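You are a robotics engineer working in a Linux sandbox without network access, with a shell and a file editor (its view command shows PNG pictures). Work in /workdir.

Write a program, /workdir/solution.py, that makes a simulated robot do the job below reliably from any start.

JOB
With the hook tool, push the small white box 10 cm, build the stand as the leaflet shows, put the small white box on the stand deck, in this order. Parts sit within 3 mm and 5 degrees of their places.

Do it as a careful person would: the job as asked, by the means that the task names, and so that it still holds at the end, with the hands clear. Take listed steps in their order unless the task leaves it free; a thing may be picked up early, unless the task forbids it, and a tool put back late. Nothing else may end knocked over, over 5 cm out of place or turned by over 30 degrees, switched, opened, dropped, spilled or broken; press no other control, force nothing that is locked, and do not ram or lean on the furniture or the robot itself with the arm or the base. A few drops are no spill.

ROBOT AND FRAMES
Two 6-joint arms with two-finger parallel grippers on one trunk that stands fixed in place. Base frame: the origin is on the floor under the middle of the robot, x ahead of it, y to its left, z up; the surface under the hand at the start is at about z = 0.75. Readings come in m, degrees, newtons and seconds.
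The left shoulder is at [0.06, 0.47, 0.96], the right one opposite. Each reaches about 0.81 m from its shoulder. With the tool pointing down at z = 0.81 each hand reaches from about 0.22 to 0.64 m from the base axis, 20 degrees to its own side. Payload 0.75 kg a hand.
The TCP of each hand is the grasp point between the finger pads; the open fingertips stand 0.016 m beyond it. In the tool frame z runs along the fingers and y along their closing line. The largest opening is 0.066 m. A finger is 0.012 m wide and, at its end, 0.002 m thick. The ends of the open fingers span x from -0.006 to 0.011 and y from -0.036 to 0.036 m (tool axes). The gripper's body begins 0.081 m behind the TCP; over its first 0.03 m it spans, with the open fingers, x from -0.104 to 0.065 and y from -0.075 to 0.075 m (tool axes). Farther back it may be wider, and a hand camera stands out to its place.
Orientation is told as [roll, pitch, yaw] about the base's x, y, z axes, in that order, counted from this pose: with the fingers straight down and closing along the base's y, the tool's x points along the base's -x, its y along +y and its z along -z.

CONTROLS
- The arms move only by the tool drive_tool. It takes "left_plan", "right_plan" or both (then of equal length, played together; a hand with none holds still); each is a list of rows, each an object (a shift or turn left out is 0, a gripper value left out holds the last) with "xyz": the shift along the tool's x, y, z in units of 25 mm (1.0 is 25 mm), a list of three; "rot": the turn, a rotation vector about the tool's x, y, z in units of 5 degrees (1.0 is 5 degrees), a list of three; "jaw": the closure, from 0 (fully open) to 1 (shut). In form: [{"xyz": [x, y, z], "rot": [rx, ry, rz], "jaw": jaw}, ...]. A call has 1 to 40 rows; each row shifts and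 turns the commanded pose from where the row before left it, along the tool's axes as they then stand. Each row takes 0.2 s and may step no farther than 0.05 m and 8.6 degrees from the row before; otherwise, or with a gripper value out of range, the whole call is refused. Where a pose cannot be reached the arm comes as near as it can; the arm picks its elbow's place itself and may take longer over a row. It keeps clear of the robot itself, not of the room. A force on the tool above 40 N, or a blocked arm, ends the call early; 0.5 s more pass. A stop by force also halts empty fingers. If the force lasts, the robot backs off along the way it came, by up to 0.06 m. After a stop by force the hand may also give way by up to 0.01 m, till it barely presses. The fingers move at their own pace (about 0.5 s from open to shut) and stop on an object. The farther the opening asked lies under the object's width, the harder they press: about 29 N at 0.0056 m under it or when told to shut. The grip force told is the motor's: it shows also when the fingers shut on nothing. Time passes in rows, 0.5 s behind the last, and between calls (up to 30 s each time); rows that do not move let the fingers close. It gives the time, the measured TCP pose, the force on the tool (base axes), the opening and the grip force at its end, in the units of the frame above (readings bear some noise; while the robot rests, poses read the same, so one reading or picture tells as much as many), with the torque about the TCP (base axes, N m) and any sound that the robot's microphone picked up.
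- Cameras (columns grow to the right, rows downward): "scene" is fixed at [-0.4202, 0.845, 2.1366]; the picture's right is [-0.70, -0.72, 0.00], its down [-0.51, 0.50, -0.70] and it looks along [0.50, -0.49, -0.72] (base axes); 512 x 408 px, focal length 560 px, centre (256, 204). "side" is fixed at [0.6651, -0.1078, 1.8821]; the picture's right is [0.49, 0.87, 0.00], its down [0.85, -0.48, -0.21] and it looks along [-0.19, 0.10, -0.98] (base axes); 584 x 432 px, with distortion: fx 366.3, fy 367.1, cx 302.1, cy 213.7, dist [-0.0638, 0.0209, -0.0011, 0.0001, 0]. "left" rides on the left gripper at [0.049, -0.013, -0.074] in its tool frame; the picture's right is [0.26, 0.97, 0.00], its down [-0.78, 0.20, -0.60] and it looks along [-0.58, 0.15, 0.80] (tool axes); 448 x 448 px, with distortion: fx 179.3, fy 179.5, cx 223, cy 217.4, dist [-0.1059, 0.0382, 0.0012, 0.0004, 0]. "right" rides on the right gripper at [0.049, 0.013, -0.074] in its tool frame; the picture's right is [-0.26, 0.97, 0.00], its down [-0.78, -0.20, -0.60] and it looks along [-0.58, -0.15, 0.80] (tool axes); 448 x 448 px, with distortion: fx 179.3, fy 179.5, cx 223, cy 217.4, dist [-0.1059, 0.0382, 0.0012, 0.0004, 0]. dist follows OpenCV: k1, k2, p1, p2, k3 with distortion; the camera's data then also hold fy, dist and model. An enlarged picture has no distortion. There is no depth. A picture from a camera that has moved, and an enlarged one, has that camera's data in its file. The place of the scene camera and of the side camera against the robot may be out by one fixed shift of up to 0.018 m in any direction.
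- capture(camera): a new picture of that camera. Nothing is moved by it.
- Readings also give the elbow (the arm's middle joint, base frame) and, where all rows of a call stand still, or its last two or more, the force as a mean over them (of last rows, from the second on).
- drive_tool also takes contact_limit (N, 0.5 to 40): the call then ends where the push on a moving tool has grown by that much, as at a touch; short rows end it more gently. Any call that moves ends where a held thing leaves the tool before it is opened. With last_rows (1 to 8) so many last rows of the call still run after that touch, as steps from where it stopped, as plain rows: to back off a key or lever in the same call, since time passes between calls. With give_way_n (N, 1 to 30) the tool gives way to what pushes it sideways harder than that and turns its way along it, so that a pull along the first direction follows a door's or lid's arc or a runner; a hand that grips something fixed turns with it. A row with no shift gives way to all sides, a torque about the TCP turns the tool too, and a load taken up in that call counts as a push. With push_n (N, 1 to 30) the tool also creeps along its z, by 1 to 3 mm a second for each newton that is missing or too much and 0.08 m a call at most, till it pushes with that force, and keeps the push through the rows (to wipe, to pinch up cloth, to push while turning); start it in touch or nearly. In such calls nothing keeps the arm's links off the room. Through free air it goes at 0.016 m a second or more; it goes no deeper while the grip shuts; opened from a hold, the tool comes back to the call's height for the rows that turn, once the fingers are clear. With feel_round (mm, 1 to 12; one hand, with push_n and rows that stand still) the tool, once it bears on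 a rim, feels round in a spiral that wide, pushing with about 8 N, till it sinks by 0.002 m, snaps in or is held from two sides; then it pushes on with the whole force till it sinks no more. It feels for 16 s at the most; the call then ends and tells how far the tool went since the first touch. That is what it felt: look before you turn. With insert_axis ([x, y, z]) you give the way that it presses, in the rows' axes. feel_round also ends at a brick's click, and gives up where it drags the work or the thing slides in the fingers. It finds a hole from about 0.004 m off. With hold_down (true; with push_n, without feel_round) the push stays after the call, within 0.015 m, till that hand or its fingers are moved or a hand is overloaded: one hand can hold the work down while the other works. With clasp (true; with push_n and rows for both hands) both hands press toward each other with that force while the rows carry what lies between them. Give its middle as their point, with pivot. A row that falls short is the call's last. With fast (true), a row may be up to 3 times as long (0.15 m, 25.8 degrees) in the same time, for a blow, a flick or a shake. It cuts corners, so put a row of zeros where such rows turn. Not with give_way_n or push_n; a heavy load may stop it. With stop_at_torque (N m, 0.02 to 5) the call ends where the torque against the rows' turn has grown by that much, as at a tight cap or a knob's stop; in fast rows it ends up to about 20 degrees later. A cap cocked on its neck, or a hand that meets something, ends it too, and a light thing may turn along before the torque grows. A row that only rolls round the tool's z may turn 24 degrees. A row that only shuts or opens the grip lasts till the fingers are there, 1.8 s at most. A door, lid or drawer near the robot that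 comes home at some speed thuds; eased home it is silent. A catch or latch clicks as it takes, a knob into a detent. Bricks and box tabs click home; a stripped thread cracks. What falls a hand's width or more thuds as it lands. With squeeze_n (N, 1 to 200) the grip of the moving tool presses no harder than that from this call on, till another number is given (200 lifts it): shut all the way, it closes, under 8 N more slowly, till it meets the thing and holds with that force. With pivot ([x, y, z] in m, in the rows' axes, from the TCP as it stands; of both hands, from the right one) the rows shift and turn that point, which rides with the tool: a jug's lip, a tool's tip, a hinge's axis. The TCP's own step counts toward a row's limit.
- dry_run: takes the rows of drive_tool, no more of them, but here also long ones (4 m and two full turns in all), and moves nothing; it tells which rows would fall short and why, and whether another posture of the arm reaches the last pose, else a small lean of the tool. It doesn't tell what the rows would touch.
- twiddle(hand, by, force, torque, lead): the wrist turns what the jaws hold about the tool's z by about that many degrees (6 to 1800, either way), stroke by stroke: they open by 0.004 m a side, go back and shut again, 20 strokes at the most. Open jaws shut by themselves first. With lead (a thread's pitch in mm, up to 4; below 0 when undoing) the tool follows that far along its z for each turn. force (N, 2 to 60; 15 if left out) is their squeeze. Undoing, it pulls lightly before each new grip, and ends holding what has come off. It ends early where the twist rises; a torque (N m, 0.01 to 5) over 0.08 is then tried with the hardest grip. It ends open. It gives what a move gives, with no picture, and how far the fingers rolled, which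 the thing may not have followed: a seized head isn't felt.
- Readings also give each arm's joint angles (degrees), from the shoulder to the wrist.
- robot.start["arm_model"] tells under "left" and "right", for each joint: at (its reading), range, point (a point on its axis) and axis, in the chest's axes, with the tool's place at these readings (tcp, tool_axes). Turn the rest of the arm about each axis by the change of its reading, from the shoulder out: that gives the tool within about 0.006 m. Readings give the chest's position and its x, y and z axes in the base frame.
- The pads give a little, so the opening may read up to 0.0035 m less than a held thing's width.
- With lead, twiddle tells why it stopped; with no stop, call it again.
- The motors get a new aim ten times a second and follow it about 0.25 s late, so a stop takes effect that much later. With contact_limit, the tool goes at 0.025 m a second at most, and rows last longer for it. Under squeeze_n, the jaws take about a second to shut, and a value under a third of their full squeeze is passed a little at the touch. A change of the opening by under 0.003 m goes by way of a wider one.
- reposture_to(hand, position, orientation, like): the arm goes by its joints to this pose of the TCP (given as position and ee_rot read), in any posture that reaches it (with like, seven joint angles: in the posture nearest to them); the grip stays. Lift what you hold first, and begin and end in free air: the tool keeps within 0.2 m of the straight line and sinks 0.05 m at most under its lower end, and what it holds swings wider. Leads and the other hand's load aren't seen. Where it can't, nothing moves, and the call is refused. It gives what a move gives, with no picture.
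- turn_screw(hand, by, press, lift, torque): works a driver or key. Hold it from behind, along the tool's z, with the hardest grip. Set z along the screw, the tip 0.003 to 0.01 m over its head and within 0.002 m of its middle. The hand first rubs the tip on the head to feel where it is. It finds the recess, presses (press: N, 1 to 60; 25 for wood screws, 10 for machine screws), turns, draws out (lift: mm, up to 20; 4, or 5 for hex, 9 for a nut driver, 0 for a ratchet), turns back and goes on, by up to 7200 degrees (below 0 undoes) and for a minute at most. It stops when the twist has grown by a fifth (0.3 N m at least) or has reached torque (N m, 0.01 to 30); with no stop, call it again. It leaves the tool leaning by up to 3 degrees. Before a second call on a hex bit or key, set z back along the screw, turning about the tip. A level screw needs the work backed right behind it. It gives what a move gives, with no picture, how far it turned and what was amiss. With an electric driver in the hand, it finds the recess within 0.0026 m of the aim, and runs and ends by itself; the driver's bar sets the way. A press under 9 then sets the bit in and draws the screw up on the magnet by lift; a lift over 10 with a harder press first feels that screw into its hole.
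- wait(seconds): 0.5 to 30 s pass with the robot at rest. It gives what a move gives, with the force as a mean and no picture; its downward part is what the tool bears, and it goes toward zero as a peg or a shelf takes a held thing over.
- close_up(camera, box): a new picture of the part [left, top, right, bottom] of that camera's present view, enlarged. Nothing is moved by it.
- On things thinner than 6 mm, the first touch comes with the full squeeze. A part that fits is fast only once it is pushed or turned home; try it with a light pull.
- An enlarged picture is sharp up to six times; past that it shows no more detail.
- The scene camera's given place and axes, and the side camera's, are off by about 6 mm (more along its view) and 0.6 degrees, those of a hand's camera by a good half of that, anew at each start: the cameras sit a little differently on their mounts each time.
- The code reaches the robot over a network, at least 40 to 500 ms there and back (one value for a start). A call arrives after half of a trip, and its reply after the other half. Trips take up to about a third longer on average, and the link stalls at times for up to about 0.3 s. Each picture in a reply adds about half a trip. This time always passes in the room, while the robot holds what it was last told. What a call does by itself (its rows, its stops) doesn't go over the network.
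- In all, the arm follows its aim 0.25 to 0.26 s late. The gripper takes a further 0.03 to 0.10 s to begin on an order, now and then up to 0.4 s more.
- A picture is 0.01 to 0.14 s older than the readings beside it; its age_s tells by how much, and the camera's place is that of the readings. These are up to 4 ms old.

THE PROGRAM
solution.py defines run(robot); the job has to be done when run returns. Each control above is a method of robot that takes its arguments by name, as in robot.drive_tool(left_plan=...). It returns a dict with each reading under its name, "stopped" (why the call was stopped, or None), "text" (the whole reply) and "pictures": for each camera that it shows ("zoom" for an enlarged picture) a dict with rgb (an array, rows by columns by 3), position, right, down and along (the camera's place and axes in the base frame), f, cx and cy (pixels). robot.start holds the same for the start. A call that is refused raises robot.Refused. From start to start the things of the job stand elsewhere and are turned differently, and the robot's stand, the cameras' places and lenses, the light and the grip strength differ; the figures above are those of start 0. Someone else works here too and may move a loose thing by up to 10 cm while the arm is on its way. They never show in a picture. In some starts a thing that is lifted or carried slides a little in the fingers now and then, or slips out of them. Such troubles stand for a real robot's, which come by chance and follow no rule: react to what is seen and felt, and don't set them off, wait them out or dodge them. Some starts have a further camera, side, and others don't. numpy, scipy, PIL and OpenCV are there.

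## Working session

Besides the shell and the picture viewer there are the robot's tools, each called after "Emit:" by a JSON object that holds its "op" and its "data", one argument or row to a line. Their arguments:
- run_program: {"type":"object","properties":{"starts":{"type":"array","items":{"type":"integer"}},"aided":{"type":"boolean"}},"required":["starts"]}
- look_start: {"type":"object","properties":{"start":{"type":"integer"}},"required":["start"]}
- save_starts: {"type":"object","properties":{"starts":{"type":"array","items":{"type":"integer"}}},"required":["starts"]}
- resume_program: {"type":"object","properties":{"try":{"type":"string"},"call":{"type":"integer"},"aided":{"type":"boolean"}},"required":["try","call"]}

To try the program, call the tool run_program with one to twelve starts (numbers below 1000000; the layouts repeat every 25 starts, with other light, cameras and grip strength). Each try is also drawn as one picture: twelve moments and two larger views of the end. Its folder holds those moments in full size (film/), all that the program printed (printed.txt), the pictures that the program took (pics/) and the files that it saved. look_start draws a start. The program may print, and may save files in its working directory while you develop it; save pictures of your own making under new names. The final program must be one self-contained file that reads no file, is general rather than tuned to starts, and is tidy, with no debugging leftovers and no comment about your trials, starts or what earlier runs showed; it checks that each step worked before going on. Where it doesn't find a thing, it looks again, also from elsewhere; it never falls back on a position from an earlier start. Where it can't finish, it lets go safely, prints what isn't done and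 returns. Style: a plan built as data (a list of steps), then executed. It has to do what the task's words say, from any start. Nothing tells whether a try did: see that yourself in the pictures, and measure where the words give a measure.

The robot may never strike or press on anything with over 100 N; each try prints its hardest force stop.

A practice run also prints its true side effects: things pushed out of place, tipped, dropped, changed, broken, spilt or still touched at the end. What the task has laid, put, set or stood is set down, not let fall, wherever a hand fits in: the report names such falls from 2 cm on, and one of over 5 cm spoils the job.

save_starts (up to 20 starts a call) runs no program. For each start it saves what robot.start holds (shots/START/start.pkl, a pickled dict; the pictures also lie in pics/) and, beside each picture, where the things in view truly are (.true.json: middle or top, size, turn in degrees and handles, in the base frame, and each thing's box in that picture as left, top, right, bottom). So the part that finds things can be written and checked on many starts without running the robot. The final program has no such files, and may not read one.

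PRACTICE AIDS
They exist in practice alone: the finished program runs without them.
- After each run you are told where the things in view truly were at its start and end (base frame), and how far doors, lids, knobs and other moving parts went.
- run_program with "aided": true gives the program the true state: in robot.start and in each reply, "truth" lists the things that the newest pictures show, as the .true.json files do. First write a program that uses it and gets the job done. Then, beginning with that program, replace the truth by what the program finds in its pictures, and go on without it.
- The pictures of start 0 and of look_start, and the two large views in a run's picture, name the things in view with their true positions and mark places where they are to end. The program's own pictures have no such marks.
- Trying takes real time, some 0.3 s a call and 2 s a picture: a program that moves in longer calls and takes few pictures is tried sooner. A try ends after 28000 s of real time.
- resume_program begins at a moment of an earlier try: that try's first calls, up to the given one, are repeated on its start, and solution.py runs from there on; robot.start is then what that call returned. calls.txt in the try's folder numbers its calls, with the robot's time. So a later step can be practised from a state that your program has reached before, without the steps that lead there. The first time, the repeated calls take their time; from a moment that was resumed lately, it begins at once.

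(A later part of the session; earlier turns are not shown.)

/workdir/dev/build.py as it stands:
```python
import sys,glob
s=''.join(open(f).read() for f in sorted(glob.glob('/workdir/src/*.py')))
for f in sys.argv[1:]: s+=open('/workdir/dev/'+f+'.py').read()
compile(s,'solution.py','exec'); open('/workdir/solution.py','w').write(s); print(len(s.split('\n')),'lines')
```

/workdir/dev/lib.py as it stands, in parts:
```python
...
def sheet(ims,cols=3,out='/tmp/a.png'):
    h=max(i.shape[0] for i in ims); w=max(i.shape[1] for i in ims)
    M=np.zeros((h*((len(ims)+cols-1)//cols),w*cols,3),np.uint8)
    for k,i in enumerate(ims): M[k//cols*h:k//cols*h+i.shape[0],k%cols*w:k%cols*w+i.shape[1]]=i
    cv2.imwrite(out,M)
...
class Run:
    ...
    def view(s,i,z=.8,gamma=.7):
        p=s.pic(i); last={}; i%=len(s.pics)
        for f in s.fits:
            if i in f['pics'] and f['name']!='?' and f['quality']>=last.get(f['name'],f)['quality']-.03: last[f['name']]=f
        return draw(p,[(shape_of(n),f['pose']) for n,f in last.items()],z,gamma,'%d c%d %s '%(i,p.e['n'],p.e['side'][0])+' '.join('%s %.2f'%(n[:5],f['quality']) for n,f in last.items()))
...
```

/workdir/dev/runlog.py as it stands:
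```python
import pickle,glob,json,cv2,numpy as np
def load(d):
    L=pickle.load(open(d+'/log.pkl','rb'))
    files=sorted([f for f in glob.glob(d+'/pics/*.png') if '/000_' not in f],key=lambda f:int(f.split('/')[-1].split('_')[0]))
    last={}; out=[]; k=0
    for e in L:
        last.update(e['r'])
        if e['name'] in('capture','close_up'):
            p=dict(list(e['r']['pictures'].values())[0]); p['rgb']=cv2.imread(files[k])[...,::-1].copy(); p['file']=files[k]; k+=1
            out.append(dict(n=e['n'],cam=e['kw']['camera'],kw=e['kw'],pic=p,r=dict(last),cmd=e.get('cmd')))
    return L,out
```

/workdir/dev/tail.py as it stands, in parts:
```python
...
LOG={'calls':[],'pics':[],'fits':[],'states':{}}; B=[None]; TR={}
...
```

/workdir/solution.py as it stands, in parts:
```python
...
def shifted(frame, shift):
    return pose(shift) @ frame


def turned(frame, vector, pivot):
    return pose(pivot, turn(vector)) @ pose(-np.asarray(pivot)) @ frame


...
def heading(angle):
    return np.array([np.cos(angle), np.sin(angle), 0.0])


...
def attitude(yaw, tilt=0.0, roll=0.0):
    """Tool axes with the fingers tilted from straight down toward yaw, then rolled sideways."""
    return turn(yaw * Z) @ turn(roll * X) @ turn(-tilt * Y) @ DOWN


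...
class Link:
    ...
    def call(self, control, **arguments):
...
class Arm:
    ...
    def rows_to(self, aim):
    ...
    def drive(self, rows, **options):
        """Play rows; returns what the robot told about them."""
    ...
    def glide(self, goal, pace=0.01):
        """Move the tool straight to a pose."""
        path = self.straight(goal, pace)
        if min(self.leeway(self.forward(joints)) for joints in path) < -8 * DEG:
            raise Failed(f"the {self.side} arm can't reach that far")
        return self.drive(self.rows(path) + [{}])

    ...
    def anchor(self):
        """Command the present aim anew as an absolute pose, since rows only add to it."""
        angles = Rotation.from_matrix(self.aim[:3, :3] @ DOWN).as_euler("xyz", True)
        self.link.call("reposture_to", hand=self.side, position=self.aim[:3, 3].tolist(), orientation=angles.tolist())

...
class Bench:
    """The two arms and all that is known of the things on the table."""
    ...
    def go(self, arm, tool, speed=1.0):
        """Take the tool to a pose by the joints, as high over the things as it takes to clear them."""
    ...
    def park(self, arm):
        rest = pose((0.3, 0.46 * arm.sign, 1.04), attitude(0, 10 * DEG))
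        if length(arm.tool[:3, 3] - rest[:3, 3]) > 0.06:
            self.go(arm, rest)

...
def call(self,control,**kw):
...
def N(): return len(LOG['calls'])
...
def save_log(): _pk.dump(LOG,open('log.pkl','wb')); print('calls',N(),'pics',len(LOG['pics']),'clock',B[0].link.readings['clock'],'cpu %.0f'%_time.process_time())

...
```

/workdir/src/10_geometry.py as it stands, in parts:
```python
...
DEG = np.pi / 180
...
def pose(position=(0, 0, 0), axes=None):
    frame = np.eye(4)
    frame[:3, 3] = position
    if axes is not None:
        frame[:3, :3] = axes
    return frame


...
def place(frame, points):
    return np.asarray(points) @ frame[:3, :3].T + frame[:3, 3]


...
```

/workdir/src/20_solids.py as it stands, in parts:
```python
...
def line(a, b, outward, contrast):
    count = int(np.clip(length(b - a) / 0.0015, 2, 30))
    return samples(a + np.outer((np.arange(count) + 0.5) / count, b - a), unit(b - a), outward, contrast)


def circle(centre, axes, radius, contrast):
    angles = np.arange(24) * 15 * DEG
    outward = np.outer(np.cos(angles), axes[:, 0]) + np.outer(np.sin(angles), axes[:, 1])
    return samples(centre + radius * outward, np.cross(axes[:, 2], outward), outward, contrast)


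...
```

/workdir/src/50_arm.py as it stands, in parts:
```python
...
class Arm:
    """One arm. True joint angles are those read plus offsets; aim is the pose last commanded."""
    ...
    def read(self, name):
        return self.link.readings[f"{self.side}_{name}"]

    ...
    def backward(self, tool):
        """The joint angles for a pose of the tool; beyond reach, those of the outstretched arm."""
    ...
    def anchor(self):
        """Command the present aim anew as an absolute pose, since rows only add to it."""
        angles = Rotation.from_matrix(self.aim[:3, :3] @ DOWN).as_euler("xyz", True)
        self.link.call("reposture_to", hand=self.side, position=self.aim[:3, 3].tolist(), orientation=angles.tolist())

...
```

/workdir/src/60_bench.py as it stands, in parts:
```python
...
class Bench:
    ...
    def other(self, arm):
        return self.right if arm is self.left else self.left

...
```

Emit:
{"op": "run_program", "data": {
  "starts": [23,21],
  "aided": true
}}

```text
start 23: the program ran to its end; ended at 298 s after 133 calls; force stops 0; side effects: none; picture: runs/008_start23/film.png
truly, at the start (base frame, m): hook tool middle [0.682, 0.154, 0.771], turned -81.0 degrees; small white box middle [0.682, 0.265, 0.784], turned -86.0 degrees; stand base middle [0.392, 0.083, 0.764], turned 158.0 degrees; stand deck middle [0.498, -0.246, 0.766], turned 176.0 degrees; stand leg middle [0.414, 0.389, 0.794], turned -92.0 degrees; stand leg middle [0.41, 0.285, 0.794], turned -92.0 degrees; stand leg middle [0.304, 0.392, 0.794], turned -92.0 degrees; stand leg middle [0.3, 0.288, 0.794], turned -92.0 degrees; red marker post middle [0.286, -0.398, 0.787], turned -82.0 degrees; green marker post middle [0.33, -0.308, 0.776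], turned -3.0 degrees; blue marker post middle [0.291, -0.264, 0.77], turned -10.0 degrees; stand deck top [0.499, -0.242, 0.758], turned 176.0 degrees; leg tray middle [0.357, 0.339, 0.76], turned -92.0 degrees; table scale tare button middle [0.444, 0.52, 0.769], slid to -0.0 (shut 0.0, open 0.002); table scale middle [0.53, 0.575, 0.759], turned -90.0 degrees; deck tray middle [0.368, -0.448, 0.758], turned -82.0 degrees
truly, at the end (base frame, m): hook tool middle [0.682, 0.154, 0.771], turned -81.0 degrees; small white box middle [0.682, 0.265, 0.784], turned -86.0 degrees; stand base middle [0.392, 0.083, 0.764], turned 158.0 degrees; stand deck middle [0.498, -0.246, 0.766], turned 176.0 degrees; stand leg middle [0.414, 0.389, 0.794], turned -92.0 degrees; stand leg middle [0.223, 0.205, 0.759], turned 126.0 degrees; stand leg middle [0.304, 0.392, 0.794], turned -92.0 degrees; stand leg middle [0.358, 0.137, 0.804], turned -129.0 degrees; red marker post middle [0.286, -0.398, 0.787], turned -82.0 degrees; green marker post middle [0.33, -0.308, 0.776], turned -3.0 degrees; blue marker post middle [0.291, -0.264, 0.77], turned -10.0 degrees; stand deck top [0.499, -0.242, 0.758], turned 176.0 degrees; leg tray middle [0.357, 0.339, 0.76], turned -92.0 degrees; deck tray middle [0.368, -0.448, 0.758], turned -82.0 degrees; table scale tare button middle [0.444, 0.52, 0.769], slid to -0.0 (shut 0.0, open 0.002); box stand leaflet middle [0.727, -0.34, 0.883], turned -96.0 degrees
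truly, parts that move: table scale tare button slides from 0 (shut) to 2 (open) mm: -0 at the start, -0 to -0 on the way, -0 at the end
46 look leg 0.62 [-2.3 0.9 -1.1]
50 look leg 0.58 [-0.3 -0.6 0.0]
miss [-0.0 -0.9 -1.5] 4 [-0.5 0.9 0.6]
57 inhand 0.51 [0.3 0.6 -0.9 1.0 2.7 -0.4] w 0.0166
59 inhand 0.67 [-1.2 0.4 0.6 -0.7 -2.5 0.5] w 0.0166
base 0.84 [-0.2 -0.0 0.4]
66 inhand 0.64 [0.1 -0.1 -0.2 -0.1 -0.3 0.0] w 0.0166
settled 3 [0.0 0.1 3.9]
base 0.83 [-0.0 0.1 0.1]
71 inhand 0.68 [0.0 0.0 0.0 0.0 0.2 -0.0] w 0.0166
settled 4 [-2.0 -1.8 2.7]
in [-0.2 -3.1 0.1] [-3.4, 4.1, 11.4]
in [4.0 -6.1 -0.6] [-2.9, 1.5, 17.5]
4 [2.5 -5.2 -1.3] [-0.4, 3.0, 17.0]
8 [-1.3 -2.8 -6.4] [-4.1, 6.8, 17.4]
12 [-5.7 -0.9 -12.5] [0.0, -2.2, 17.9]
16 [-12.8 4.2 -24.1] [-0.3, -7.1, 15.4]
20 [-15.4 5.5 -25.6] [4.6, -13.3, 3.6]
stand leg [0.313, 0.074, 0.807] tilt 32 [0.769, 0.845]
86 inhand 0.19 [0.1 -0.4 -2.3 0.0 -0.7 -0.1] w 0.0168
90 look leg 0.15 [-1.1 -2.6 -2.2]
stand leg [0.314, 0.074, 0.808] tilt 31 [0.769, 0.846]
92 look leg 0.65 [-2.6 1.3 -0.4]
95 look leg 0.58 [-0.5 0.0 -0.3]
miss [-1.9 -0.3 -2.3] 4 [1.3 1.0 0.9]
102 inhand 0.54 [0.3 0.5 -0.5 1.1 2.2 -0.3] w 0.0168
104 inhand 0.49 [-0.2 0.1 0.1 -0.1 -0.2 0.0] w 0.0168
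base 0.68 [-0.3 -0.0 -0.2]
108 inhand 0.52 [0.6 -0.2 -0.1 0.6 1.8 -0.1] w 0.0168
settled 4 [0.4 0.4 3.7]
base 0.72 [0.1 0.2 -0.1]
114 inhand 0.51 [-0.3 0.2 0.1 -0.3 -0.8 0.1] w 0.0168
settled 4 [-1.3 0.8 1.3]
in [-2.5 1.2 -6.8] [-1.7, 3.0, 6.3]
in [-1.0 -0.5 -13.2] [0.2, -0.9, 6.9]
  TEXT 123 heard: snap
4 [-1.5 0.5 -14.4] [-6.8, 5.4, 3.8]
8 [-1.5 0.4 -14.4] [0.6, -0.7, 11.6]
12 [-1.3 0.5 -14.8] [-1.6, 2.5, 11.9]
16 [-2.5 3.1 -16.4] [3.0, -3.8, 10.7]
20 [-2.8 3.2 -16.4] [11.4, -12.6, 3.8]
stand leg [0.358, 0.137, 0.802] tilt 0 [0.764, 0.841]
129 inhand 0.37 [-0.3 0.1 -1.0 0.2 2.2 -0.1] w 0.0168
  TEXT 130 heard: pop
133 look leg 0.54 [-2.3 1.7 -1.9]
stand leg [0.358, 0.137, 0.804] tilt 0 [0.765, 0.842]
calls 133 pics 41 clock 298.0 cpu 13

start 21: the program ran to its end; ended at 300 s after 134 calls; force stops 0; side effects: none; picture: runs/008_start21/film.png
truly, at the start (base frame, m): hook tool middle [0.692, 0.278, 0.771], turned -78.0 degrees; small white box middle [0.715, 0.405, 0.784], turned -85.0 degrees; stand base middle [0.407, 0.092, 0.764], turned 96.0 degrees; stand deck middle [0.54, -0.175, 0.773], turned -82.0 degrees; stand leg middle [0.428, 0.441, 0.794], turned -92.0 degrees; stand leg middle [0.425, 0.338, 0.794], turned -92.0 degrees; stand leg middle [0.318, 0.444, 0.794], turned -92.0 degrees; stand leg middle [0.315, 0.34, 0.794], turned -92.0 degrees; red marker post middle [0.295, -0.284, 0.787], turned -90.0 degrees; green marker post middle [0.354, -0.155, 0.776], turned -45.0 degrees; blue marker post middle [0.354, -0.304, 0.774], turned 30.0 degrees; stand deck top [0.536, -0.176, 0.765], turned -82.0 degrees; leg tray middle [0.371, 0.391, 0.76], turned -92.0 degrees; deck tray middle [0.37, -0.344, 0.758], turned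 -90.0 degrees
truly, at the end (base frame, m): hook tool middle [0.692, 0.278, 0.771], turned -78.0 degrees; small white box middle [0.715, 0.405, 0.784], turned -85.0 degrees; stand base middle [0.406, 0.092, 0.764], turned 96.0 degrees; stand deck middle [0.54, -0.175, 0.773], turned -82.0 degrees; stand leg middle [0.427, 0.442, 0.794], turned -92.0 degrees; stand leg middle [0.438, 0.148, 0.802], turned 179.0 degrees; stand leg middle [0.317, 0.445, 0.794], turned -92.0 degrees; stand leg middle [0.363, 0.14, 0.804], turned -82.0 degrees; red marker post middle [0.295, -0.284, 0.787], turned -90.0 degrees; green marker post middle [0.354, -0.155, 0.776], turned -45.0 degrees; blue marker post middle [0.354, -0.304, 0.774], turned 30.0 degrees; stand deck top [0.536, -0.176, 0.765], turned -82.0 degrees; leg tray middle [0.371, 0.391, 0.76], turned -91.0 degrees
truly, parts that move: table scale tare button slides from 0 (shut) to 2 (open) mm: -0 at the start, -0 to -0 on the way, -0 at the end
46 look leg 0.59 [-3.1 0.7 -1.0]
50 look leg 0.59 [-0.4 -0.1 0.1]
miss [-1.9 -2.0 0.1] 4 [-0.2 0.7 0.2]
57 inhand 0.57 [0.0 1.3 -1.0 0.3 1.8 -0.1] w 0.0164
59 inhand 0.66 [-0.3 0.1 0.1 -0.1 -1.4 0.1] w 0.0164
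base 0.87 [-0.1 0.3 -0.1]
66 inhand 0.68 [0.1 0.0 0.0 0.1 0.5 -0.0] w 0.0164
settled 4 [0.0 1.1 3.1]
base 0.86 [0.1 0.3 -0.1]
72 inhand 0.65 [0.0 0.0 -0.1 -0.0 -0.3 0.0] w 0.0164
settled 4 [-1.5 0.3 1.2]
in [0.1 -0.1 -5.7] [2.6, -2.4, 6.7]
in [0.2 -0.4 -12.9] [1.3, -0.9, 8.1]
  TEXT 81 heard: snap
4 [-0.1 -0.4 -14.0] [4.4, -4.6, 9.3]
8 [0.0 0.5 -14.0] [-4.7, -1.1, 7.4]
12 [0.2 0.8 -14.1] [-3.4, -3.3, 10.0]
16 [0.6 1.3 -14.3] [17.2, -16.4, 15.6]
20 [0.6 2.9 -15.4] [16.1, -17.9, 17.0]
stand leg [0.439, 0.148, 0.802] tilt 0 [0.764, 0.841]
87 inhand 0.50 [-0.7 0.1 -1.3 2.0 0.8 -1.0] w 0.0168
91 look leg 0.64 [-0.1 0.2 -0.5]
stand leg [0.439, 0.148, 0.802] tilt 0 [0.764, 0.841]
93 look leg 0.61 [-4.0 1.9 -0.9]
96 look leg 0.68 [0.2 -0.5 -0.2]
miss [-3.0 0.4 -1.3] 4 [-1.6 -0.3 0.2]
103 inhand 0.52 [-0.4 0.2 1.0 0.6 3.5 -0.1] w 0.0166
105 inhand 0.58 [-0.6 0.1 0.1 -0.4 -1.6 0.1] w 0.0166
base 0.70 [-0.1 -0.8 -0.1]
109 inhand 0.57 [-0.0 -0.0 0.8 0.3 2.3 -0.1] w 0.0166
settled 4 [-0.2 -0.1 4.6]
base 0.72 [0.1 0.1 0.0]
115 inhand 0.49 [0.2 0.0 -0.3 -0.2 -0.6 0.1] w 0.0166
settled 4 [-0.6 0.9 1.6]
in [-1.0 -0.1 -6.2] [2.8, -1.3, 6.2]
in [-0.7 -0.1 -14.2] [0.8, -2.4, 7.3]
4 [-1.1 0.7 -14.1] [12.4, -11.2, -3.4]
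  TEXT 125 heard: snap
8 [-0.8 0.3 -15.3] [-3.8, 2.9, 6.4]
12 [-0.9 0.5 -15.2] [13.8, -17.4, -1.5]
16 [-1.0 0.6 -15.2] [13.7, -14.0, -0.8]
20 [-1.1 0.7 -15.2] [11.2, -14.8, 1.8]
stand leg [0.362, 0.14, 0.802] tilt 1 [0.764, 0.841]
130 inhand 0.54 [-0.4 0.0 0.3 0.0 2.4 -0.0] w 0.0166
  TEXT 131 heard: pop
134 look leg 0.65 [-1.0 0.8 0.6]
stand leg [0.363, 0.14, 0.804] tilt 0 [0.765, 0.842]
calls 134 pics 41 clock 299.4 cpu 13
```

```bash
cd /workdir/dev && cat >> lib.py <<'E'
def fake_arm(side):
    a=Arm.__new__(Arm); a.side=side; a.sign=1 if side=='left' else -1; a.shoulder=np.array([.06,.47*a.sign,.96]); a.offsets=np.zeros(6); return a
def reading(r,h): return pose(r[h+'_position'],explib.rpy(r[h+'_ee_rot']))
def jlog(r,h,lo,hi):
    a=fake_arm(h); prev=None; F=lambda v:' '.join('%5.2f'%x for x in v)
    for k,c in enumerate(r.calls):
        if h+'_position' not in c['r']: continue
        q=a.backward(reading(c['r'],h))/DEG; m=a.backward(c['arms'][h]['aim'])/DEG
        if lo<=k+1<=hi: print(k+1,'%2d'%len(c['kw'].get(h+'_plan',[])),'dq',F(np.clip(q-prev,-9,9)),'| lag',F(m-q),'| q',np.round(q).astype(int) if k+1==lo else '',c['r'][h+'_ft_force'])
        prev=q
E
cat > t.py <<'E'
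from lib import *
r=Run('008_start23'); jlog(r,'left',51,75); jlog(r,'left',106,131)
ims=[r.view(i,1.1) for i,e in enumerate(r.pics) if e['side']=='right' and i>14][:4]+[r.view(i,1.1) for i,e in enumerate(r.pics) if e['n'] in(70,71,113,114)]
sheet(ims,4)
E
python t.py
```

```text
51  9 dq -0.21  7.29  2.04  9.00 -7.35 -9.00 | lag  0.02  0.11 -0.27 -0.10 -0.03  0.35 | q [-37  18 124  40  29 -91] [-2.4, 3.0, 4.5]
52  2 dq  0.05  0.20 -0.21 -0.43  0.29  0.41 | lag  0.17 -0.09 -0.61 -0.01  0.03  0.34 | q  [-8.7, 6.6, 3.7]
53  2 dq  0.06  0.04 -0.14 -0.14 -0.01  0.57 | lag  0.17 -0.05 -0.48  0.47 -0.31 -0.14 | q  [-8.2, 4.9, 5.2]
54  2 dq -0.05  0.05  0.13  0.21 -0.18 -0.38 | lag  0.23 -0.05 -0.06  0.46 -0.13 -0.26 | q  [-1.8, 1.8, 3.7]
55  2 dq  0.28  0.03  0.07  0.11 -0.01 -0.05 | lag -0.01 -0.08 -0.13  0.41  0.21 -0.25 | q  [0.0, -0.8, 2.6]
56  2 dq  0.02  0.06 -0.05  0.42  0.03 -0.44 | lag -0.03 -0.13 -0.09 -0.01  0.18  0.19 | q  [1.6, -0.2, 4.3]
58 13 dq  0.01 -7.41 -1.74 -8.99  7.50  9.00 | lag  0.04 -1.88 -0.66  0.02 -0.12  0.51 | q  [0.6, 1.1, -11.1]
60 17 dq -9.00  9.00 -9.00 -9.00  2.91  9.00 | lag -0.10 -0.37 -0.25  0.32 -0.49 -0.12 | q  [-4.5, 9.0, 1.3]
61 10 dq -0.29  3.58  1.80  4.07 -5.14 -4.84 | lag  0.20 -0.20 -0.03  0.01 -0.47  0.38 | q  [1.1, -2.6, 5.1]
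62  0 dq  0.12  0.09  0.26 -0.09 -0.21  0.18 | lag  0.07 -0.28 -0.29  0.10 -0.26  0.20 | q  [-0.4, -0.4, 3.1]
63  0 dq -0.03  0.04 -0.03  0.10  0.09 -0.11 | lag  0.10 -0.33 -0.26  0.00 -0.34  0.31 | q  [-0.1, 0.2, 3.5]
67  2 dq  0.28 -0.04 -0.32 -1.06  0.08  1.02 | lag  0.08 -2.22 -0.46  0.12 -0.49 -0.07 | q  [-2.4, -0.4, -9.6]
68  2 dq  0.01  0.25 -0.06  0.48  0.00 -0.34 | lag  0.08 -0.31  0.01  0.12 -0.70  0.04 | q  [-0.9, 2.5, 4.7]
69  2 dq  0.01 -0.18  0.02 -0.36 -0.14  0.17 | lag  0.07 -2.29  0.08  0.13 -0.77  0.06 | q  [5.1, -12.8, -6.0]
72  2 dq  0.02 -0.03  0.41  0.61 -1.01 -0.37 | lag -0.19 -0.08 -0.04  0.33 -0.28 -0.26 | q  [0.6, -1.7, 5.8]
73  2 dq -0.03  0.11 -0.02  0.15  0.66  0.09 | lag -0.23 -0.08 -0.55  0.26 -0.06 -0.50 | q  [-3.6, 8.8, 1.8]
74  2 dq -0.07  0.07 -0.13 -0.42 -0.18 -0.07 | lag -0.20 -0.13 -0.47  0.50 -0.45 -0.64 | q  [-5.1, 7.8, 3.5]
75  2 dq -0.26 -0.13  0.05  0.29 -0.05 -0.63 | lag  0.06 -2.18 -0.01  0.37 -0.42 -0.18 | q  [6.2, -8.4, -7.9]
106 10 dq -0.03  3.79  1.47 -0.09 -5.26  0.18 | lag -0.15 -0.23  0.24  0.06 -0.77  0.19 | q [-47  21 108  -2  37   4] [1.9, -0.4, 5.4]
109  2 dq -0.12 -0.84  1.67  0.93 -2.96 -0.35 | lag -0.26 -2.07  0.21  0.16 -0.84 -0.36 | q  [11.1, -8.4, -5.2]
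110  2 dq -0.14 -0.03  0.05  0.05 -0.22 -0.17 | lag -0.25 -2.04  0.34  0.16 -0.90 -0.53 | q  [10.1, -9.9, -4.1]
111  2 dq -0.07  0.36  0.28  0.34 -0.36 -0.92 | lag -0.21 -0.14  0.21 -0.18 -0.63  0.17 | q  [-1.7, 1.9, 3.4]
112  2 dq  0.03 -0.33  0.03 -0.08 -0.00  0.19 | lag  0.12 -2.07 -0.66 -0.27  0.10  0.60 | q  [3.3, -2.6, -9.2]
115  2 dq -0.02  0.50 -0.51 -0.25  0.82  0.46 | lag  0.29 -0.03 -0.75 -0.72  0.20  0.90 | q  [-9.5, 10.2, 1.9]
116  2 dq  0.02  0.12 -0.10 -0.12  0.18  0.02 | lag  0.38 -0.15 -0.74 -0.96  0.12  1.11 | q  [-7.8, 6.7, 0.8]
117  2 dq  0.48 -0.05 -0.20 -0.99 -0.12  0.98 | lag  0.01 -2.14 -0.55 -0.08 -0.59  0.12 | q  [2.7, -3.7, -7.3]
118  2 dq -0.36 -0.15  0.48  0.49 -0.05 -0.65 | lag -0.19 -2.03 -0.07  0.01  0.27  0.05 | q  [9.0, -9.3, -6.2]
120  7 dq -0.20  0.99  0.27  0.36 -0.96  0.01 | lag  0.02 -0.03 -0.23 -0.26 -0.81  0.33 | q  [-1.7, 3.0, 6.3]
122  7 dq  0.06  0.88  0.21 -0.12 -1.60 -0.21 | lag  0.27  0.09 -0.17 -0.36 -0.51  0.50 | q  [0.2, -0.9, 6.9]
123  3 dq  0.20  0.16 -0.04 -0.54  0.20  0.45 | lag  0.07  0.32 -0.47  0.14  0.47  0.05 | q  [-6.8, 5.4, 3.8]
124  3 dq -0.01  0.01 -0.02  0.01  0.01 -0.01 | lag -0.22  0.69 -0.18  0.38 -0.07 -0.20 | q  [0.6, -0.7, 11.6]
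125  3 dq -0.08  0.00  0.12  0.34 -0.23 -0.27 | lag -0.15  1.07 -0.03  0.02  0.49  0.06 | q  [-1.6, 2.5, 11.9]
126  3 dq  0.01  0.16 -0.01  0.29  0.54 -0.33 | lag  0.14  1.30  0.26 -0.33  1.13  0.65 | q  [3.0, -3.8, 10.7]
127  3 dq  0.08 -0.03  0.05 -0.32 -0.02  0.16 | lag  0.06 -0.24  0.48 -0.28  0.62  0.52 | q  [11.4, -12.6, 3.8]
130  2 dq  0.07 -0.05 -0.17 -0.40  0.13  0.40 | lag  0.04 -1.99 -0.44  0.14 -0.75 -0.10 | q  [-2.2, 1.2, -7.7]
131  2 dq  0.02 -0.01 -0.09 -0.01 -0.00  0.02 | lag  0.02 -1.98 -0.35  0.15 -0.75 -0.13 | q  [-0.6, -0.6, -6.7]
```

View /tmp/a.png

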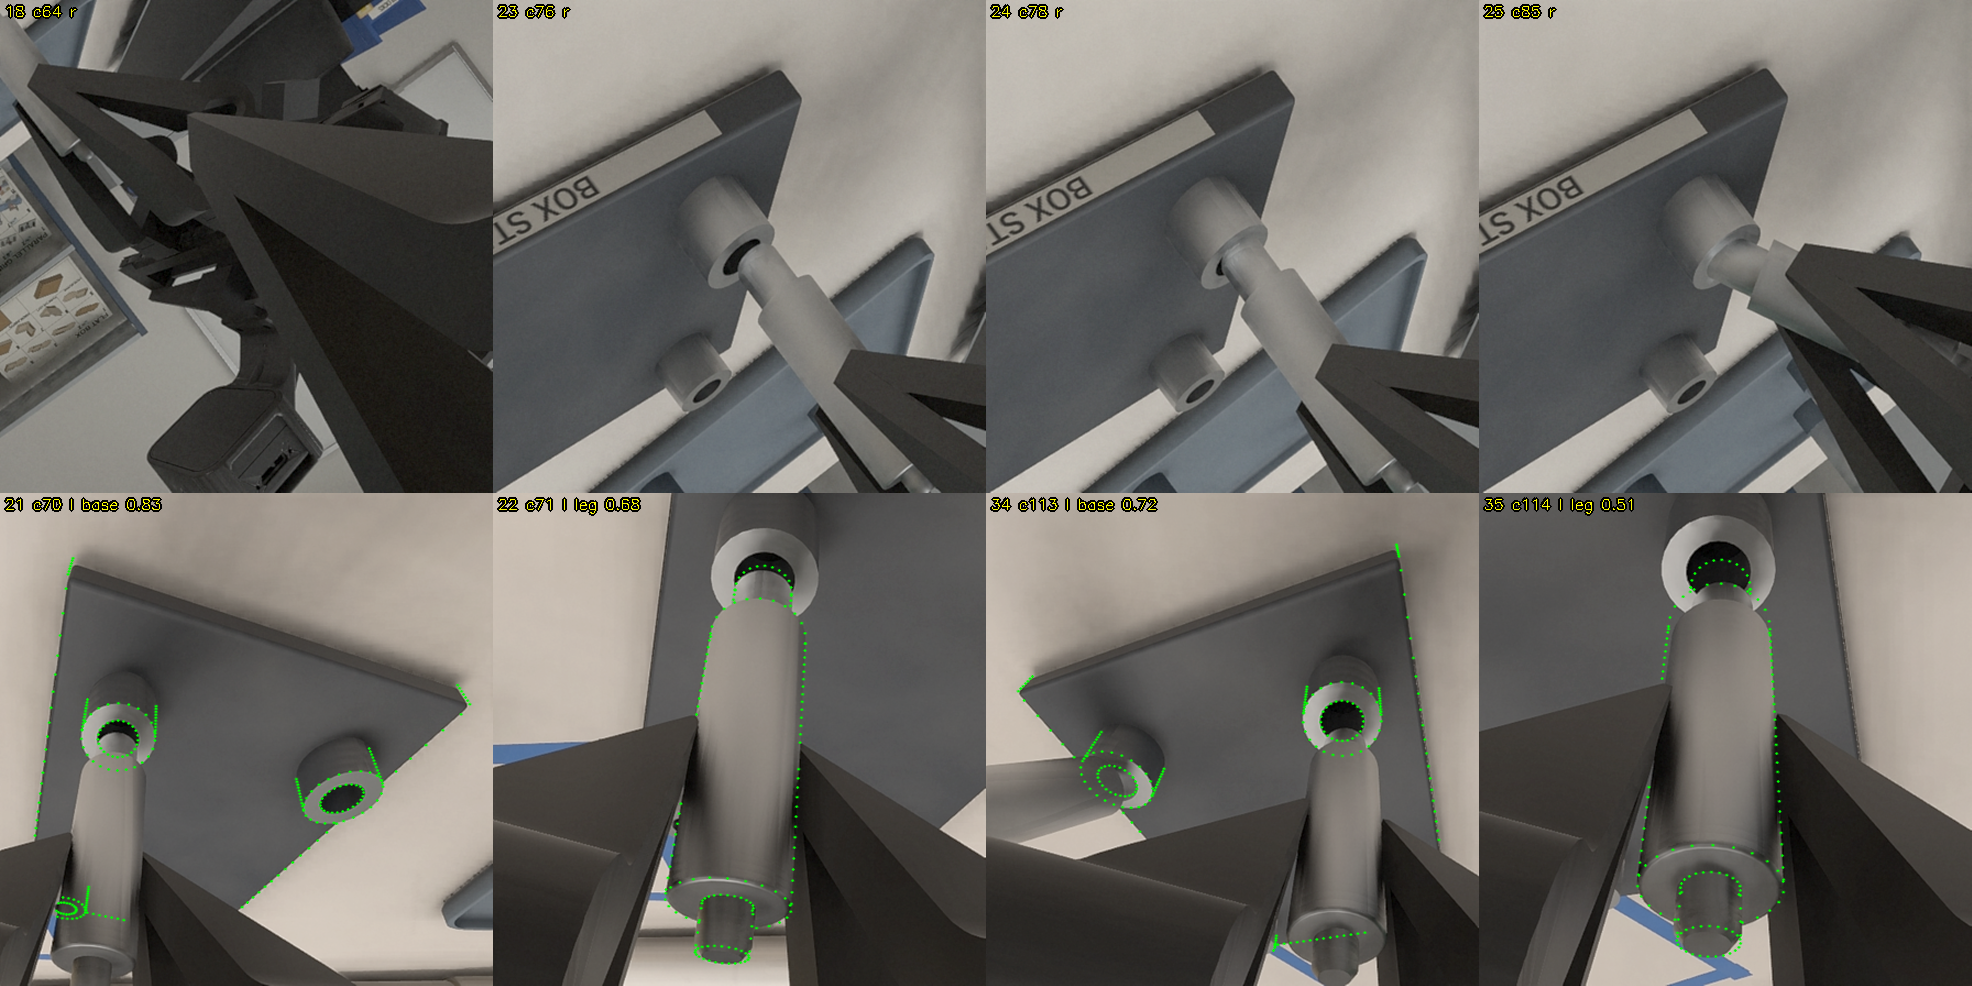

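```bash
cd /workdir
cat > dev/x3.py <<'E'

def run(robot):
    try:
        b=Bench(robot); a=b.left; b.park(b.right); b.park(a); a.anchor()
        T=pose((.36,.08,.9),attitude(-50*DEG,20*DEG))
        def mark(s): print(s,N()+1)
        for name,d in(('rad',np.r_[heading(-52*DEG)*.0003,0,0,0]),('tan',np.r_[heading(38*DEG)*.0003,0,0,0]),('down',np.r_[0,0,-.0003,0,0,0]),('pitch',np.r_[0,0,0,heading(38*DEG)*.1*DEG]),('roll',np.r_[0,0,0,heading(-52*DEG)*.1*DEG])):
            b.go(a,shifted(T,.04*Z)); mark(name); a.glide(T,.005)
            b.link.call('wait',seconds=2); a.drive([{}]); a.drive([{}]*5); b.link.call('wait',seconds=8)
            for k in range(14): a.drive(a.rows_to(shifted(turned(a.aim,d[3:],a.aim[:3,3]),d[:3])))
        for name,d in(('rep rad',np.r_[heading(-52*DEG)*.0003,0,0,0]),('rep tan',np.r_[heading(38*DEG)*.0003,0,0,0])):
            b.go(a,shifted(T,.04*Z)); mark(name); a.glide(T,.005)
            for k in range(14): a.aim=shifted(a.aim,d[:3]); a.anchor()
    except Exception: _tb.print_exc()
    finally: save_log()
E
python dev/build.py tail xc x3
```

```text
987 lines
```

Emit:
{"op": "run_program", "data": {
  "starts": [23],
  "aided": true
}}

```text
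start 23: the program ran to its end; ended at 206 s after 136 calls; force stops 0; side effects: none; picture: runs/009_start23/film.png
truly, at the start (base frame, m): hook tool middle [0.682, 0.154, 0.771], turned -81.0 degrees; small white box middle [0.682, 0.265, 0.784], turned -86.0 degrees; stand base middle [0.392, 0.083, 0.764], turned 158.0 degrees; stand deck middle [0.498, -0.246, 0.766], turned 176.0 degrees; stand leg middle [0.414, 0.389, 0.794], turned -92.0 degrees; stand leg middle [0.41, 0.285, 0.794], turned -92.0 degrees; stand leg middle [0.304, 0.392, 0.794], turned -92.0 degrees; stand leg middle [0.3, 0.288, 0.794], turned -92.0 degrees; red marker post middle [0.286, -0.398, 0.787], turned -82.0 degrees; green marker post middle [0.33, -0.308, 0.776], turned -3.0 degrees; blue marker post middle [0.291, -0.264, 0.77], turned -10.0 degrees; stand deck top [0.499, -0.242, 0.758], turned 176.0 degrees; leg tray middle [0.357, 0.339, 0.76], turned -92.0 degrees; table scale tare button middle [0.444, 0.52, 0.769], slid to -0.0 (shut 0.0, open 0.002); table scale middle [0.53, 0.575, 0.759], turned -90.0 degrees; deck tray middle [0.368, -0.448, 0.758], turned -82.0 degrees
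truly, at the end (base frame, m): hook tool middle [0.682, 0.154, 0.771], turned -81.0 degrees; small white box middle [0.682, 0.265, 0.784], turned -86.0 degrees; stand base middle [0.392, 0.083, 0.764], turned 158.0 degrees; stand deck middle [0.498, -0.246, 0.766], turned 176.0 degrees; stand leg middle [0.414, 0.389, 0.794], turned -92.0 degrees; stand leg middle [0.41, 0.285, 0.794], turned -92.0 degrees; stand leg middle [0.304, 0.392, 0.794], turned -92.0 degrees; stand leg middle [0.3, 0.288, 0.794], turned -92.0 degrees; red marker post middle [0.286, -0.398, 0.787], turned -82.0 degrees; green marker post middle [0.33, -0.308, 0.776], turned -3.0 degrees; blue marker post middle [0.291, -0.264, 0.77], turned -10.0 degrees; stand deck top [0.499, -0.242, 0.758], turned 176.0 degrees; leg tray middle [0.357, 0.339, 0.76], turned -92.0 degrees; deck tray middle [0.368, -0.448, 0.758], turned -82.0 degrees
truly, parts that move: table scale tare button slides from 0 (shut) to 2 (open) mm: -0 at the start, -0 to -0 on the way, -0 at the end
rad 6
tan 26
down 46
pitch 66
roll 86
rep rad 106
rep tan 122
calls 136 pics 0 clock 205.6 cpu 1
```

```bash
cd /workdir/dev && python -c "import matplotlib; print(matplotlib.__version__)"; cat >> lib.py <<'E'
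def plot(rows,out='/tmp/a.png',W=1500,H=150,xs=None):
    im=np.full((H*len(rows),W,3),255,np.uint8)
    for k,(name,series,lo,hi) in enumerate(rows):
        n=len(series[0]); fy=lambda v:(k*H+(hi-np.clip(v,lo,hi))/(hi-lo)*(H-1)); fx=lambda i:i*(W-1)/max(n-1,1)
        for i in range(0,n,10): cv2.line(im,(int(fx(i)),k*H),(int(fx(i)),k*H+H),(230,230,230)); k==0 and cv2.putText(im,str(i),(int(fx(i)),H-4),0,.35,(0,0,0))
        cv2.line(im,(0,int(fy(0))),(W,int(fy(0))),(200,200,200)); cv2.line(im,(0,k*H),(W,k*H),(0,0,0))
        for s,c in zip(series,[(200,0,0),(0,0,220),(0,150,0),(0,0,0)]):
            P=np.c_[fx(np.arange(n)),fy(np.array(s))].astype(np.int32); cv2.polylines(im,[P],False,c,1,cv2.LINE_AA); [cv2.circle(im,tuple(map(int,p)),2,c,-1) for p in P]
        cv2.putText(im,'%s [%g,%g]'%(name,lo,hi),(4,k*H+14),0,.45,(0,0,0))
    cv2.imwrite(out,im)
E
cat > t.py <<'E'
from lib import *
r=Run('009_start23'); a=fake_arm('left'); C=[r.calls[0]]+r.calls
q=np.array([a.backward(reading(c['r'],'left')) for c in C])/DEG; m=np.array([a.backward(c['arms']['left']['aim']) for c in C])/DEG
j=np.array([np.delete(c['r']['left_joint angles'],2)*[-1,1,1,-1,1,-1] for c in C]); q0=a.backward(pose((.36,.08,.9),attitude(-50*DEG,20*DEG)))/DEG; print(q0)
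plot([('J%d'%(k+1),[q[:,k]-q0[k],m[:,k]-q0[k],j[:,k]-q0[k]],-s,s) for k,s in enumerate((.8,1.2,2,3,2.5,3))])
E
python t.py
```

```text
[-52.82 19.36 97.47 1.41 43.20 -3.68]Traceback (most recent call last):
  File "<string>", line 1, in <module>
    import matplotlib; print(matplotlib.__version__)
    ^^^^^^^^^^^^^^^^^
ModuleNotFoundError: No module named 'matplotlib'
```

View /tmp/a.png

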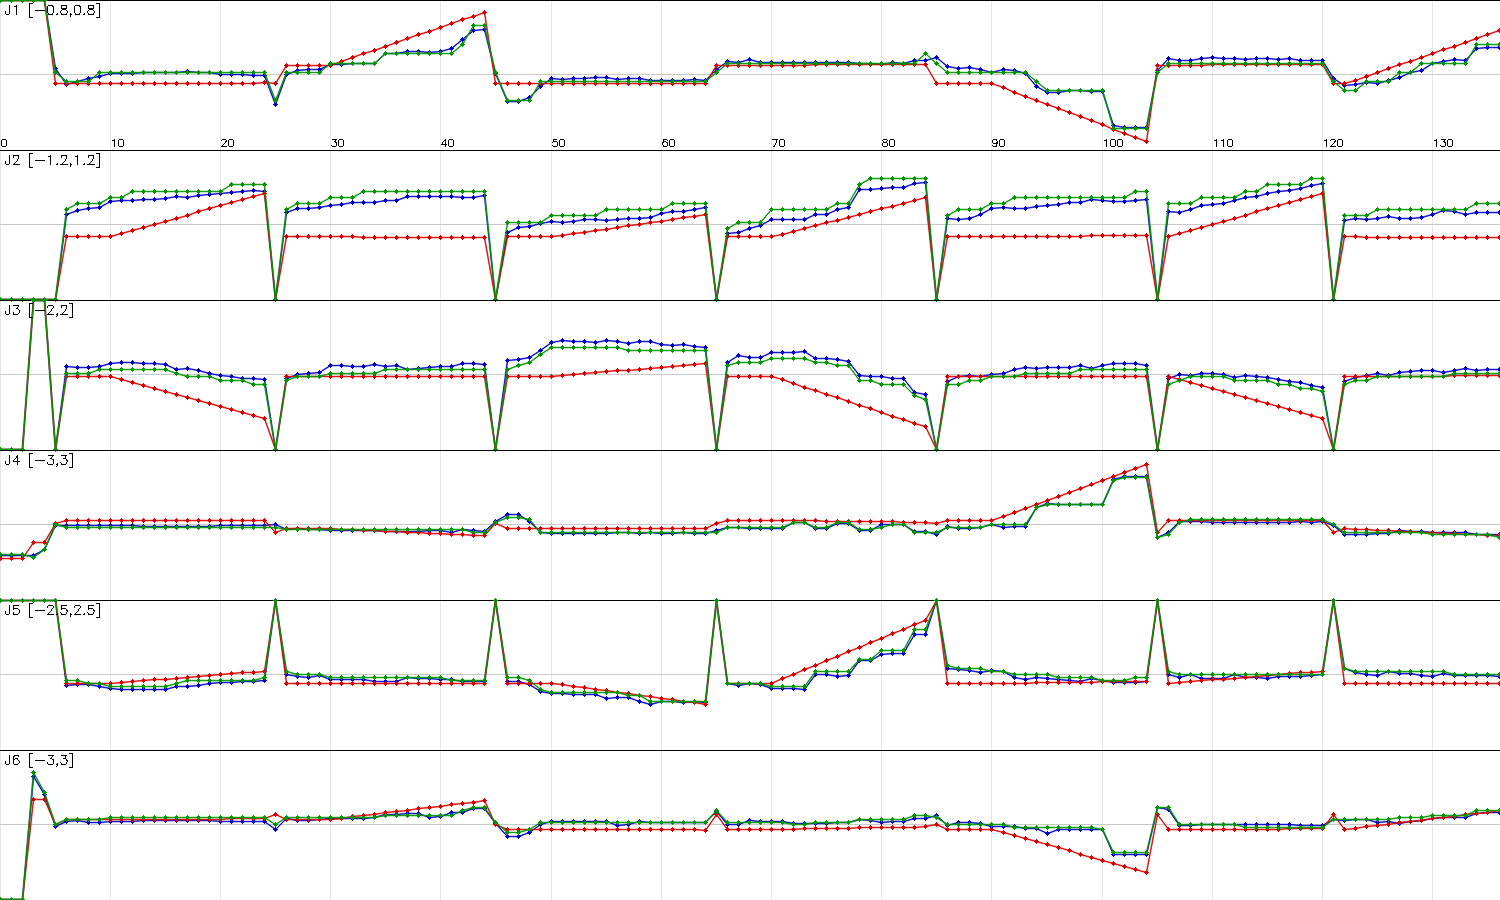

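```bash
cd /workdir && cat > dev/x3.py <<'E'

def run(robot):
    try:
        b=Bench(robot); a=b.left; b.park(b.right); b.park(a); a.anchor(); rng=np.random.default_rng(0)
        T0=pose((.36,.08,.9),attitude(-50*DEG,20*DEG)); rad,tan=heading(-52*DEG),heading(38*DEG); tip=np.array([.017,0,.04]); A=np.array([rad,tan,Z])
        b.go(a,shifted(T0,.02*Z))
        for name,n,roll,kw in(('1x',1,0,{}),('3x',3,0,{}),('6x',6,0,{}),('3x roll',3,2.5,{}),('3x slow',3,0,dict(contact_limit=40)),('3x roll slow',3,2.5,dict(contact_limit=40)),('3x give',3,0,dict(give_way_n=30)),('rep',1,0,None),('rep roll',1,2.5,None)):
            E=[]
            for k in range(10):
                T=shifted(T0,np.r_[rng.normal(0,.001,2),0]); P=place(T,tip); way=lambda s:a.backward(shifted(turned(T,rad*roll*DEG*s,P),.009*s*Z))
                a.drive(a.rows([way(.5),way(1)])); e0=A@(place(a.tool,tip)-P-.009*Z)
                rows=a.rows([way(1-(i+1)/n) for i in range(n)])
                if kw is None: a.anchor()
                else: a.drive(rows,**kw)
                e=A@(place(a.tool,tip)-P); b.link.call('wait',seconds=1); E.append(np.r_[e0,e,A@(place(a.tool,tip)-P)-e]*1e3)
            print('%-13s'%name,np.mean(E,0),np.std(E,0))
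    except Exception: _tb.print_exc()
    finally: save_log()
E
python dev/build.py tail xc x3
```

```text
990 lines
```

Emit:
{"op": "run_program", "data": {
  "starts": [23],
  "aided": true
}}

```text
start 23: the program ran to its end; ended at 414 s after 275 calls; force stops 0; side effects: none; picture: runs/010_start23/film.png
truly, at the start (base frame, m): hook tool middle [0.682, 0.154, 0.771], turned -81.0 degrees; small white box middle [0.682, 0.265, 0.784], turned -86.0 degrees; stand base middle [0.392, 0.083, 0.764], turned 158.0 degrees; stand deck middle [0.498, -0.246, 0.766], turned 176.0 degrees; stand leg middle [0.414, 0.389, 0.794], turned -92.0 degrees; stand leg middle [0.41, 0.285, 0.794], turned -92.0 degrees; stand leg middle [0.304, 0.392, 0.794], turned -92.0 degrees; stand leg middle [0.3, 0.288, 0.794], turned -92.0 degrees; red marker post middle [0.286, -0.398, 0.787], turned -82.0 degrees; green marker post middle [0.33, -0.308, 0.776], turned -3.0 degrees; blue marker post middle [0.291, -0.264, 0.77], turned -10.0 degrees; stand deck top [0.499, -0.242, 0.758], turned 176.0 degrees; leg tray middle [0.357, 0.339, 0.76], turned -92.0 degrees; table scale tare button middle [0.444, 0.52, 0.769], slid to -0.0 (shut 0.0, open 0.002); table scale middle [0.53, 0.575, 0.759], turned -90.0 degrees; deck tray middle [0.368, -0.448, 0.758], turned -82.0 degrees
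truly, at the end (base frame, m): hook tool middle [0.682, 0.154, 0.771], turned -81.0 degrees; small white box middle [0.682, 0.265, 0.784], turned -86.0 degrees; stand base middle [0.392, 0.083, 0.764], turned 158.0 degrees; stand deck middle [0.498, -0.246, 0.766], turned 176.0 degrees; stand leg middle [0.414, 0.389, 0.794], turned -92.0 degrees; stand leg middle [0.41, 0.285, 0.794], turned -92.0 degrees; stand leg middle [0.304, 0.392, 0.794], turned -92.0 degrees; stand leg middle [0.3, 0.288, 0.794], turned -92.0 degrees; red marker post middle [0.286, -0.398, 0.787], turned -82.0 degrees; green marker post middle [0.33, -0.308, 0.776], turned -3.0 degrees; blue marker post middle [0.291, -0.264, 0.77], turned -10.0 degrees; stand deck top [0.499, -0.242, 0.758], turned 176.0 degrees; leg tray middle [0.357, 0.339, 0.76], turned -92.0 degrees; deck tray middle [0.368, -0.448, 0.758], turned -82.0 degrees
truly, parts that move: table scale tare button slides from 0 (shut) to 2 (open) mm: -0 at the start, -0 to -0 on the way, -0 at the end
1x            [-0.1 -0.3 -0.6 0.1 0.1 1.2 -0.2 0.1 -1.1] [0.9 0.7 1.3 0.8 0.7 0.7 0.2 0.4 0.3]
3x            [-0.2 -0.1 -1.2 0.2 0.9 0.3 -0.3 0.0 -0.7] [0.7 0.7 0.8 0.6 0.7 0.5 0.1 0.1 0.2]
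6x            [0.5 0.5 -0.9 0.9 0.3 0.5 -0.2 0.0 -0.5] [0.4 0.6 0.6 0.8 0.6 1.4 0.2 0.2 0.2]
3x roll       [1.2 0.9 0.2 1.9 -0.1 1.3 -0.3 -0.1 -0.6] [0.5 0.7 1.1 0.8 0.8 0.9 0.1 0.1 0.2]
3x slow       [1.6 0.2 0.1 2.2 1.0 1.4 -0.3 0.2 -0.7] [0.7 0.8 0.6 1.0 0.9 0.8 0.5 0.2 0.4]
3x roll slow  [2.3 1.3 0.4 2.6 0.5 1.8 -0.2 0.1 -0.7] [0.6 0.6 1.1 0.7 0.6 0.9 0.3 0.1 0.3]
3x give       [3.1 1.0 -1.3 4.1 2.0 0.7 -0.3 -0.2 -0.7] [0.6 1.0 1.3 0.7 0.9 1.4 0.2 0.2 0.2]
rep           [0.1 -0.2 -1.3 0.3 -0.1 0.7 -0.4 0.1 -1.4] [1.0 1.0 1.3 0.2 0.6 0.2 0.2 0.3 0.6]
rep roll      [-0.2 0.5 -1.2 0.1 -0.3 0.6 -0.3 -0.0 -1.4] [0.8 0.6 0.5 0.3 0.3 0.2 0.2 0.3 0.3]
calls 275 pics 0 clock 413.9 cpu 2
```

```bash
cd /workdir
cat > dev/x3.py <<'E'

def run(robot):
    try:
        b=Bench(robot); rng=np.random.default_rng(0); LOG['data']=D=[]; tip=np.array([.017,0,.04])
        for a in b.arms:
          b.park(b.other(a)); s=a.sign
          for T0 in(pose((.36,.08*s,.88),attitude(-50*DEG*s,20*DEG)),pose((.38,.4*s,.88),attitude(-75*DEG*s,25*DEG)),pose((.4,-.05*s,.9),attitude(-30*DEG*s,25*DEG))):
            b.go(a,shifted(T0,.02*Z)); E=[]
            for k in range(5):
                T=shifted(T0,np.r_[rng.normal(0,.002,2),0]); P=place(T,tip); a.glide(shifted(T0,.01*Z)); e=[]
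                for it in range(4):
                    q0=a.joints; a.rows([a.backward(T)]); a.anchor(); q1=a.joints; b.link.call('wait',seconds=.7); e.append((place(a.tool,tip)-P)*1e3)
                    D.append((a.side,it,q0,q1,a.joints,a.backward(a.aim),a.rising,a.backward(T)))
                E.append(e)
            print(a.side,np.sqrt((np.array(E)[...,:2]**2).sum(-1).mean(0)),np.mean(E,0)[:,2])
    except Exception: _tb.print_exc()
    finally: save_log()
E
python - <<'E'
s=open('src/50_arm.py').read()
s=s.replace('''        self.link.call("reposture_to", hand=self.side, position=self.aim[:3, 3].tolist(), orientation=angles.tolist())''','''        self.link.call("reposture_to", hand=self.side, position=self.aim[:3, 3].tolist(), orientation=angles.tolist(),
                       like=list(self.read("joint angles")))''')
open('src/50_arm.py','w').write(s)
E
python dev/build.py tail xc x3
```

```text
990 lines
```

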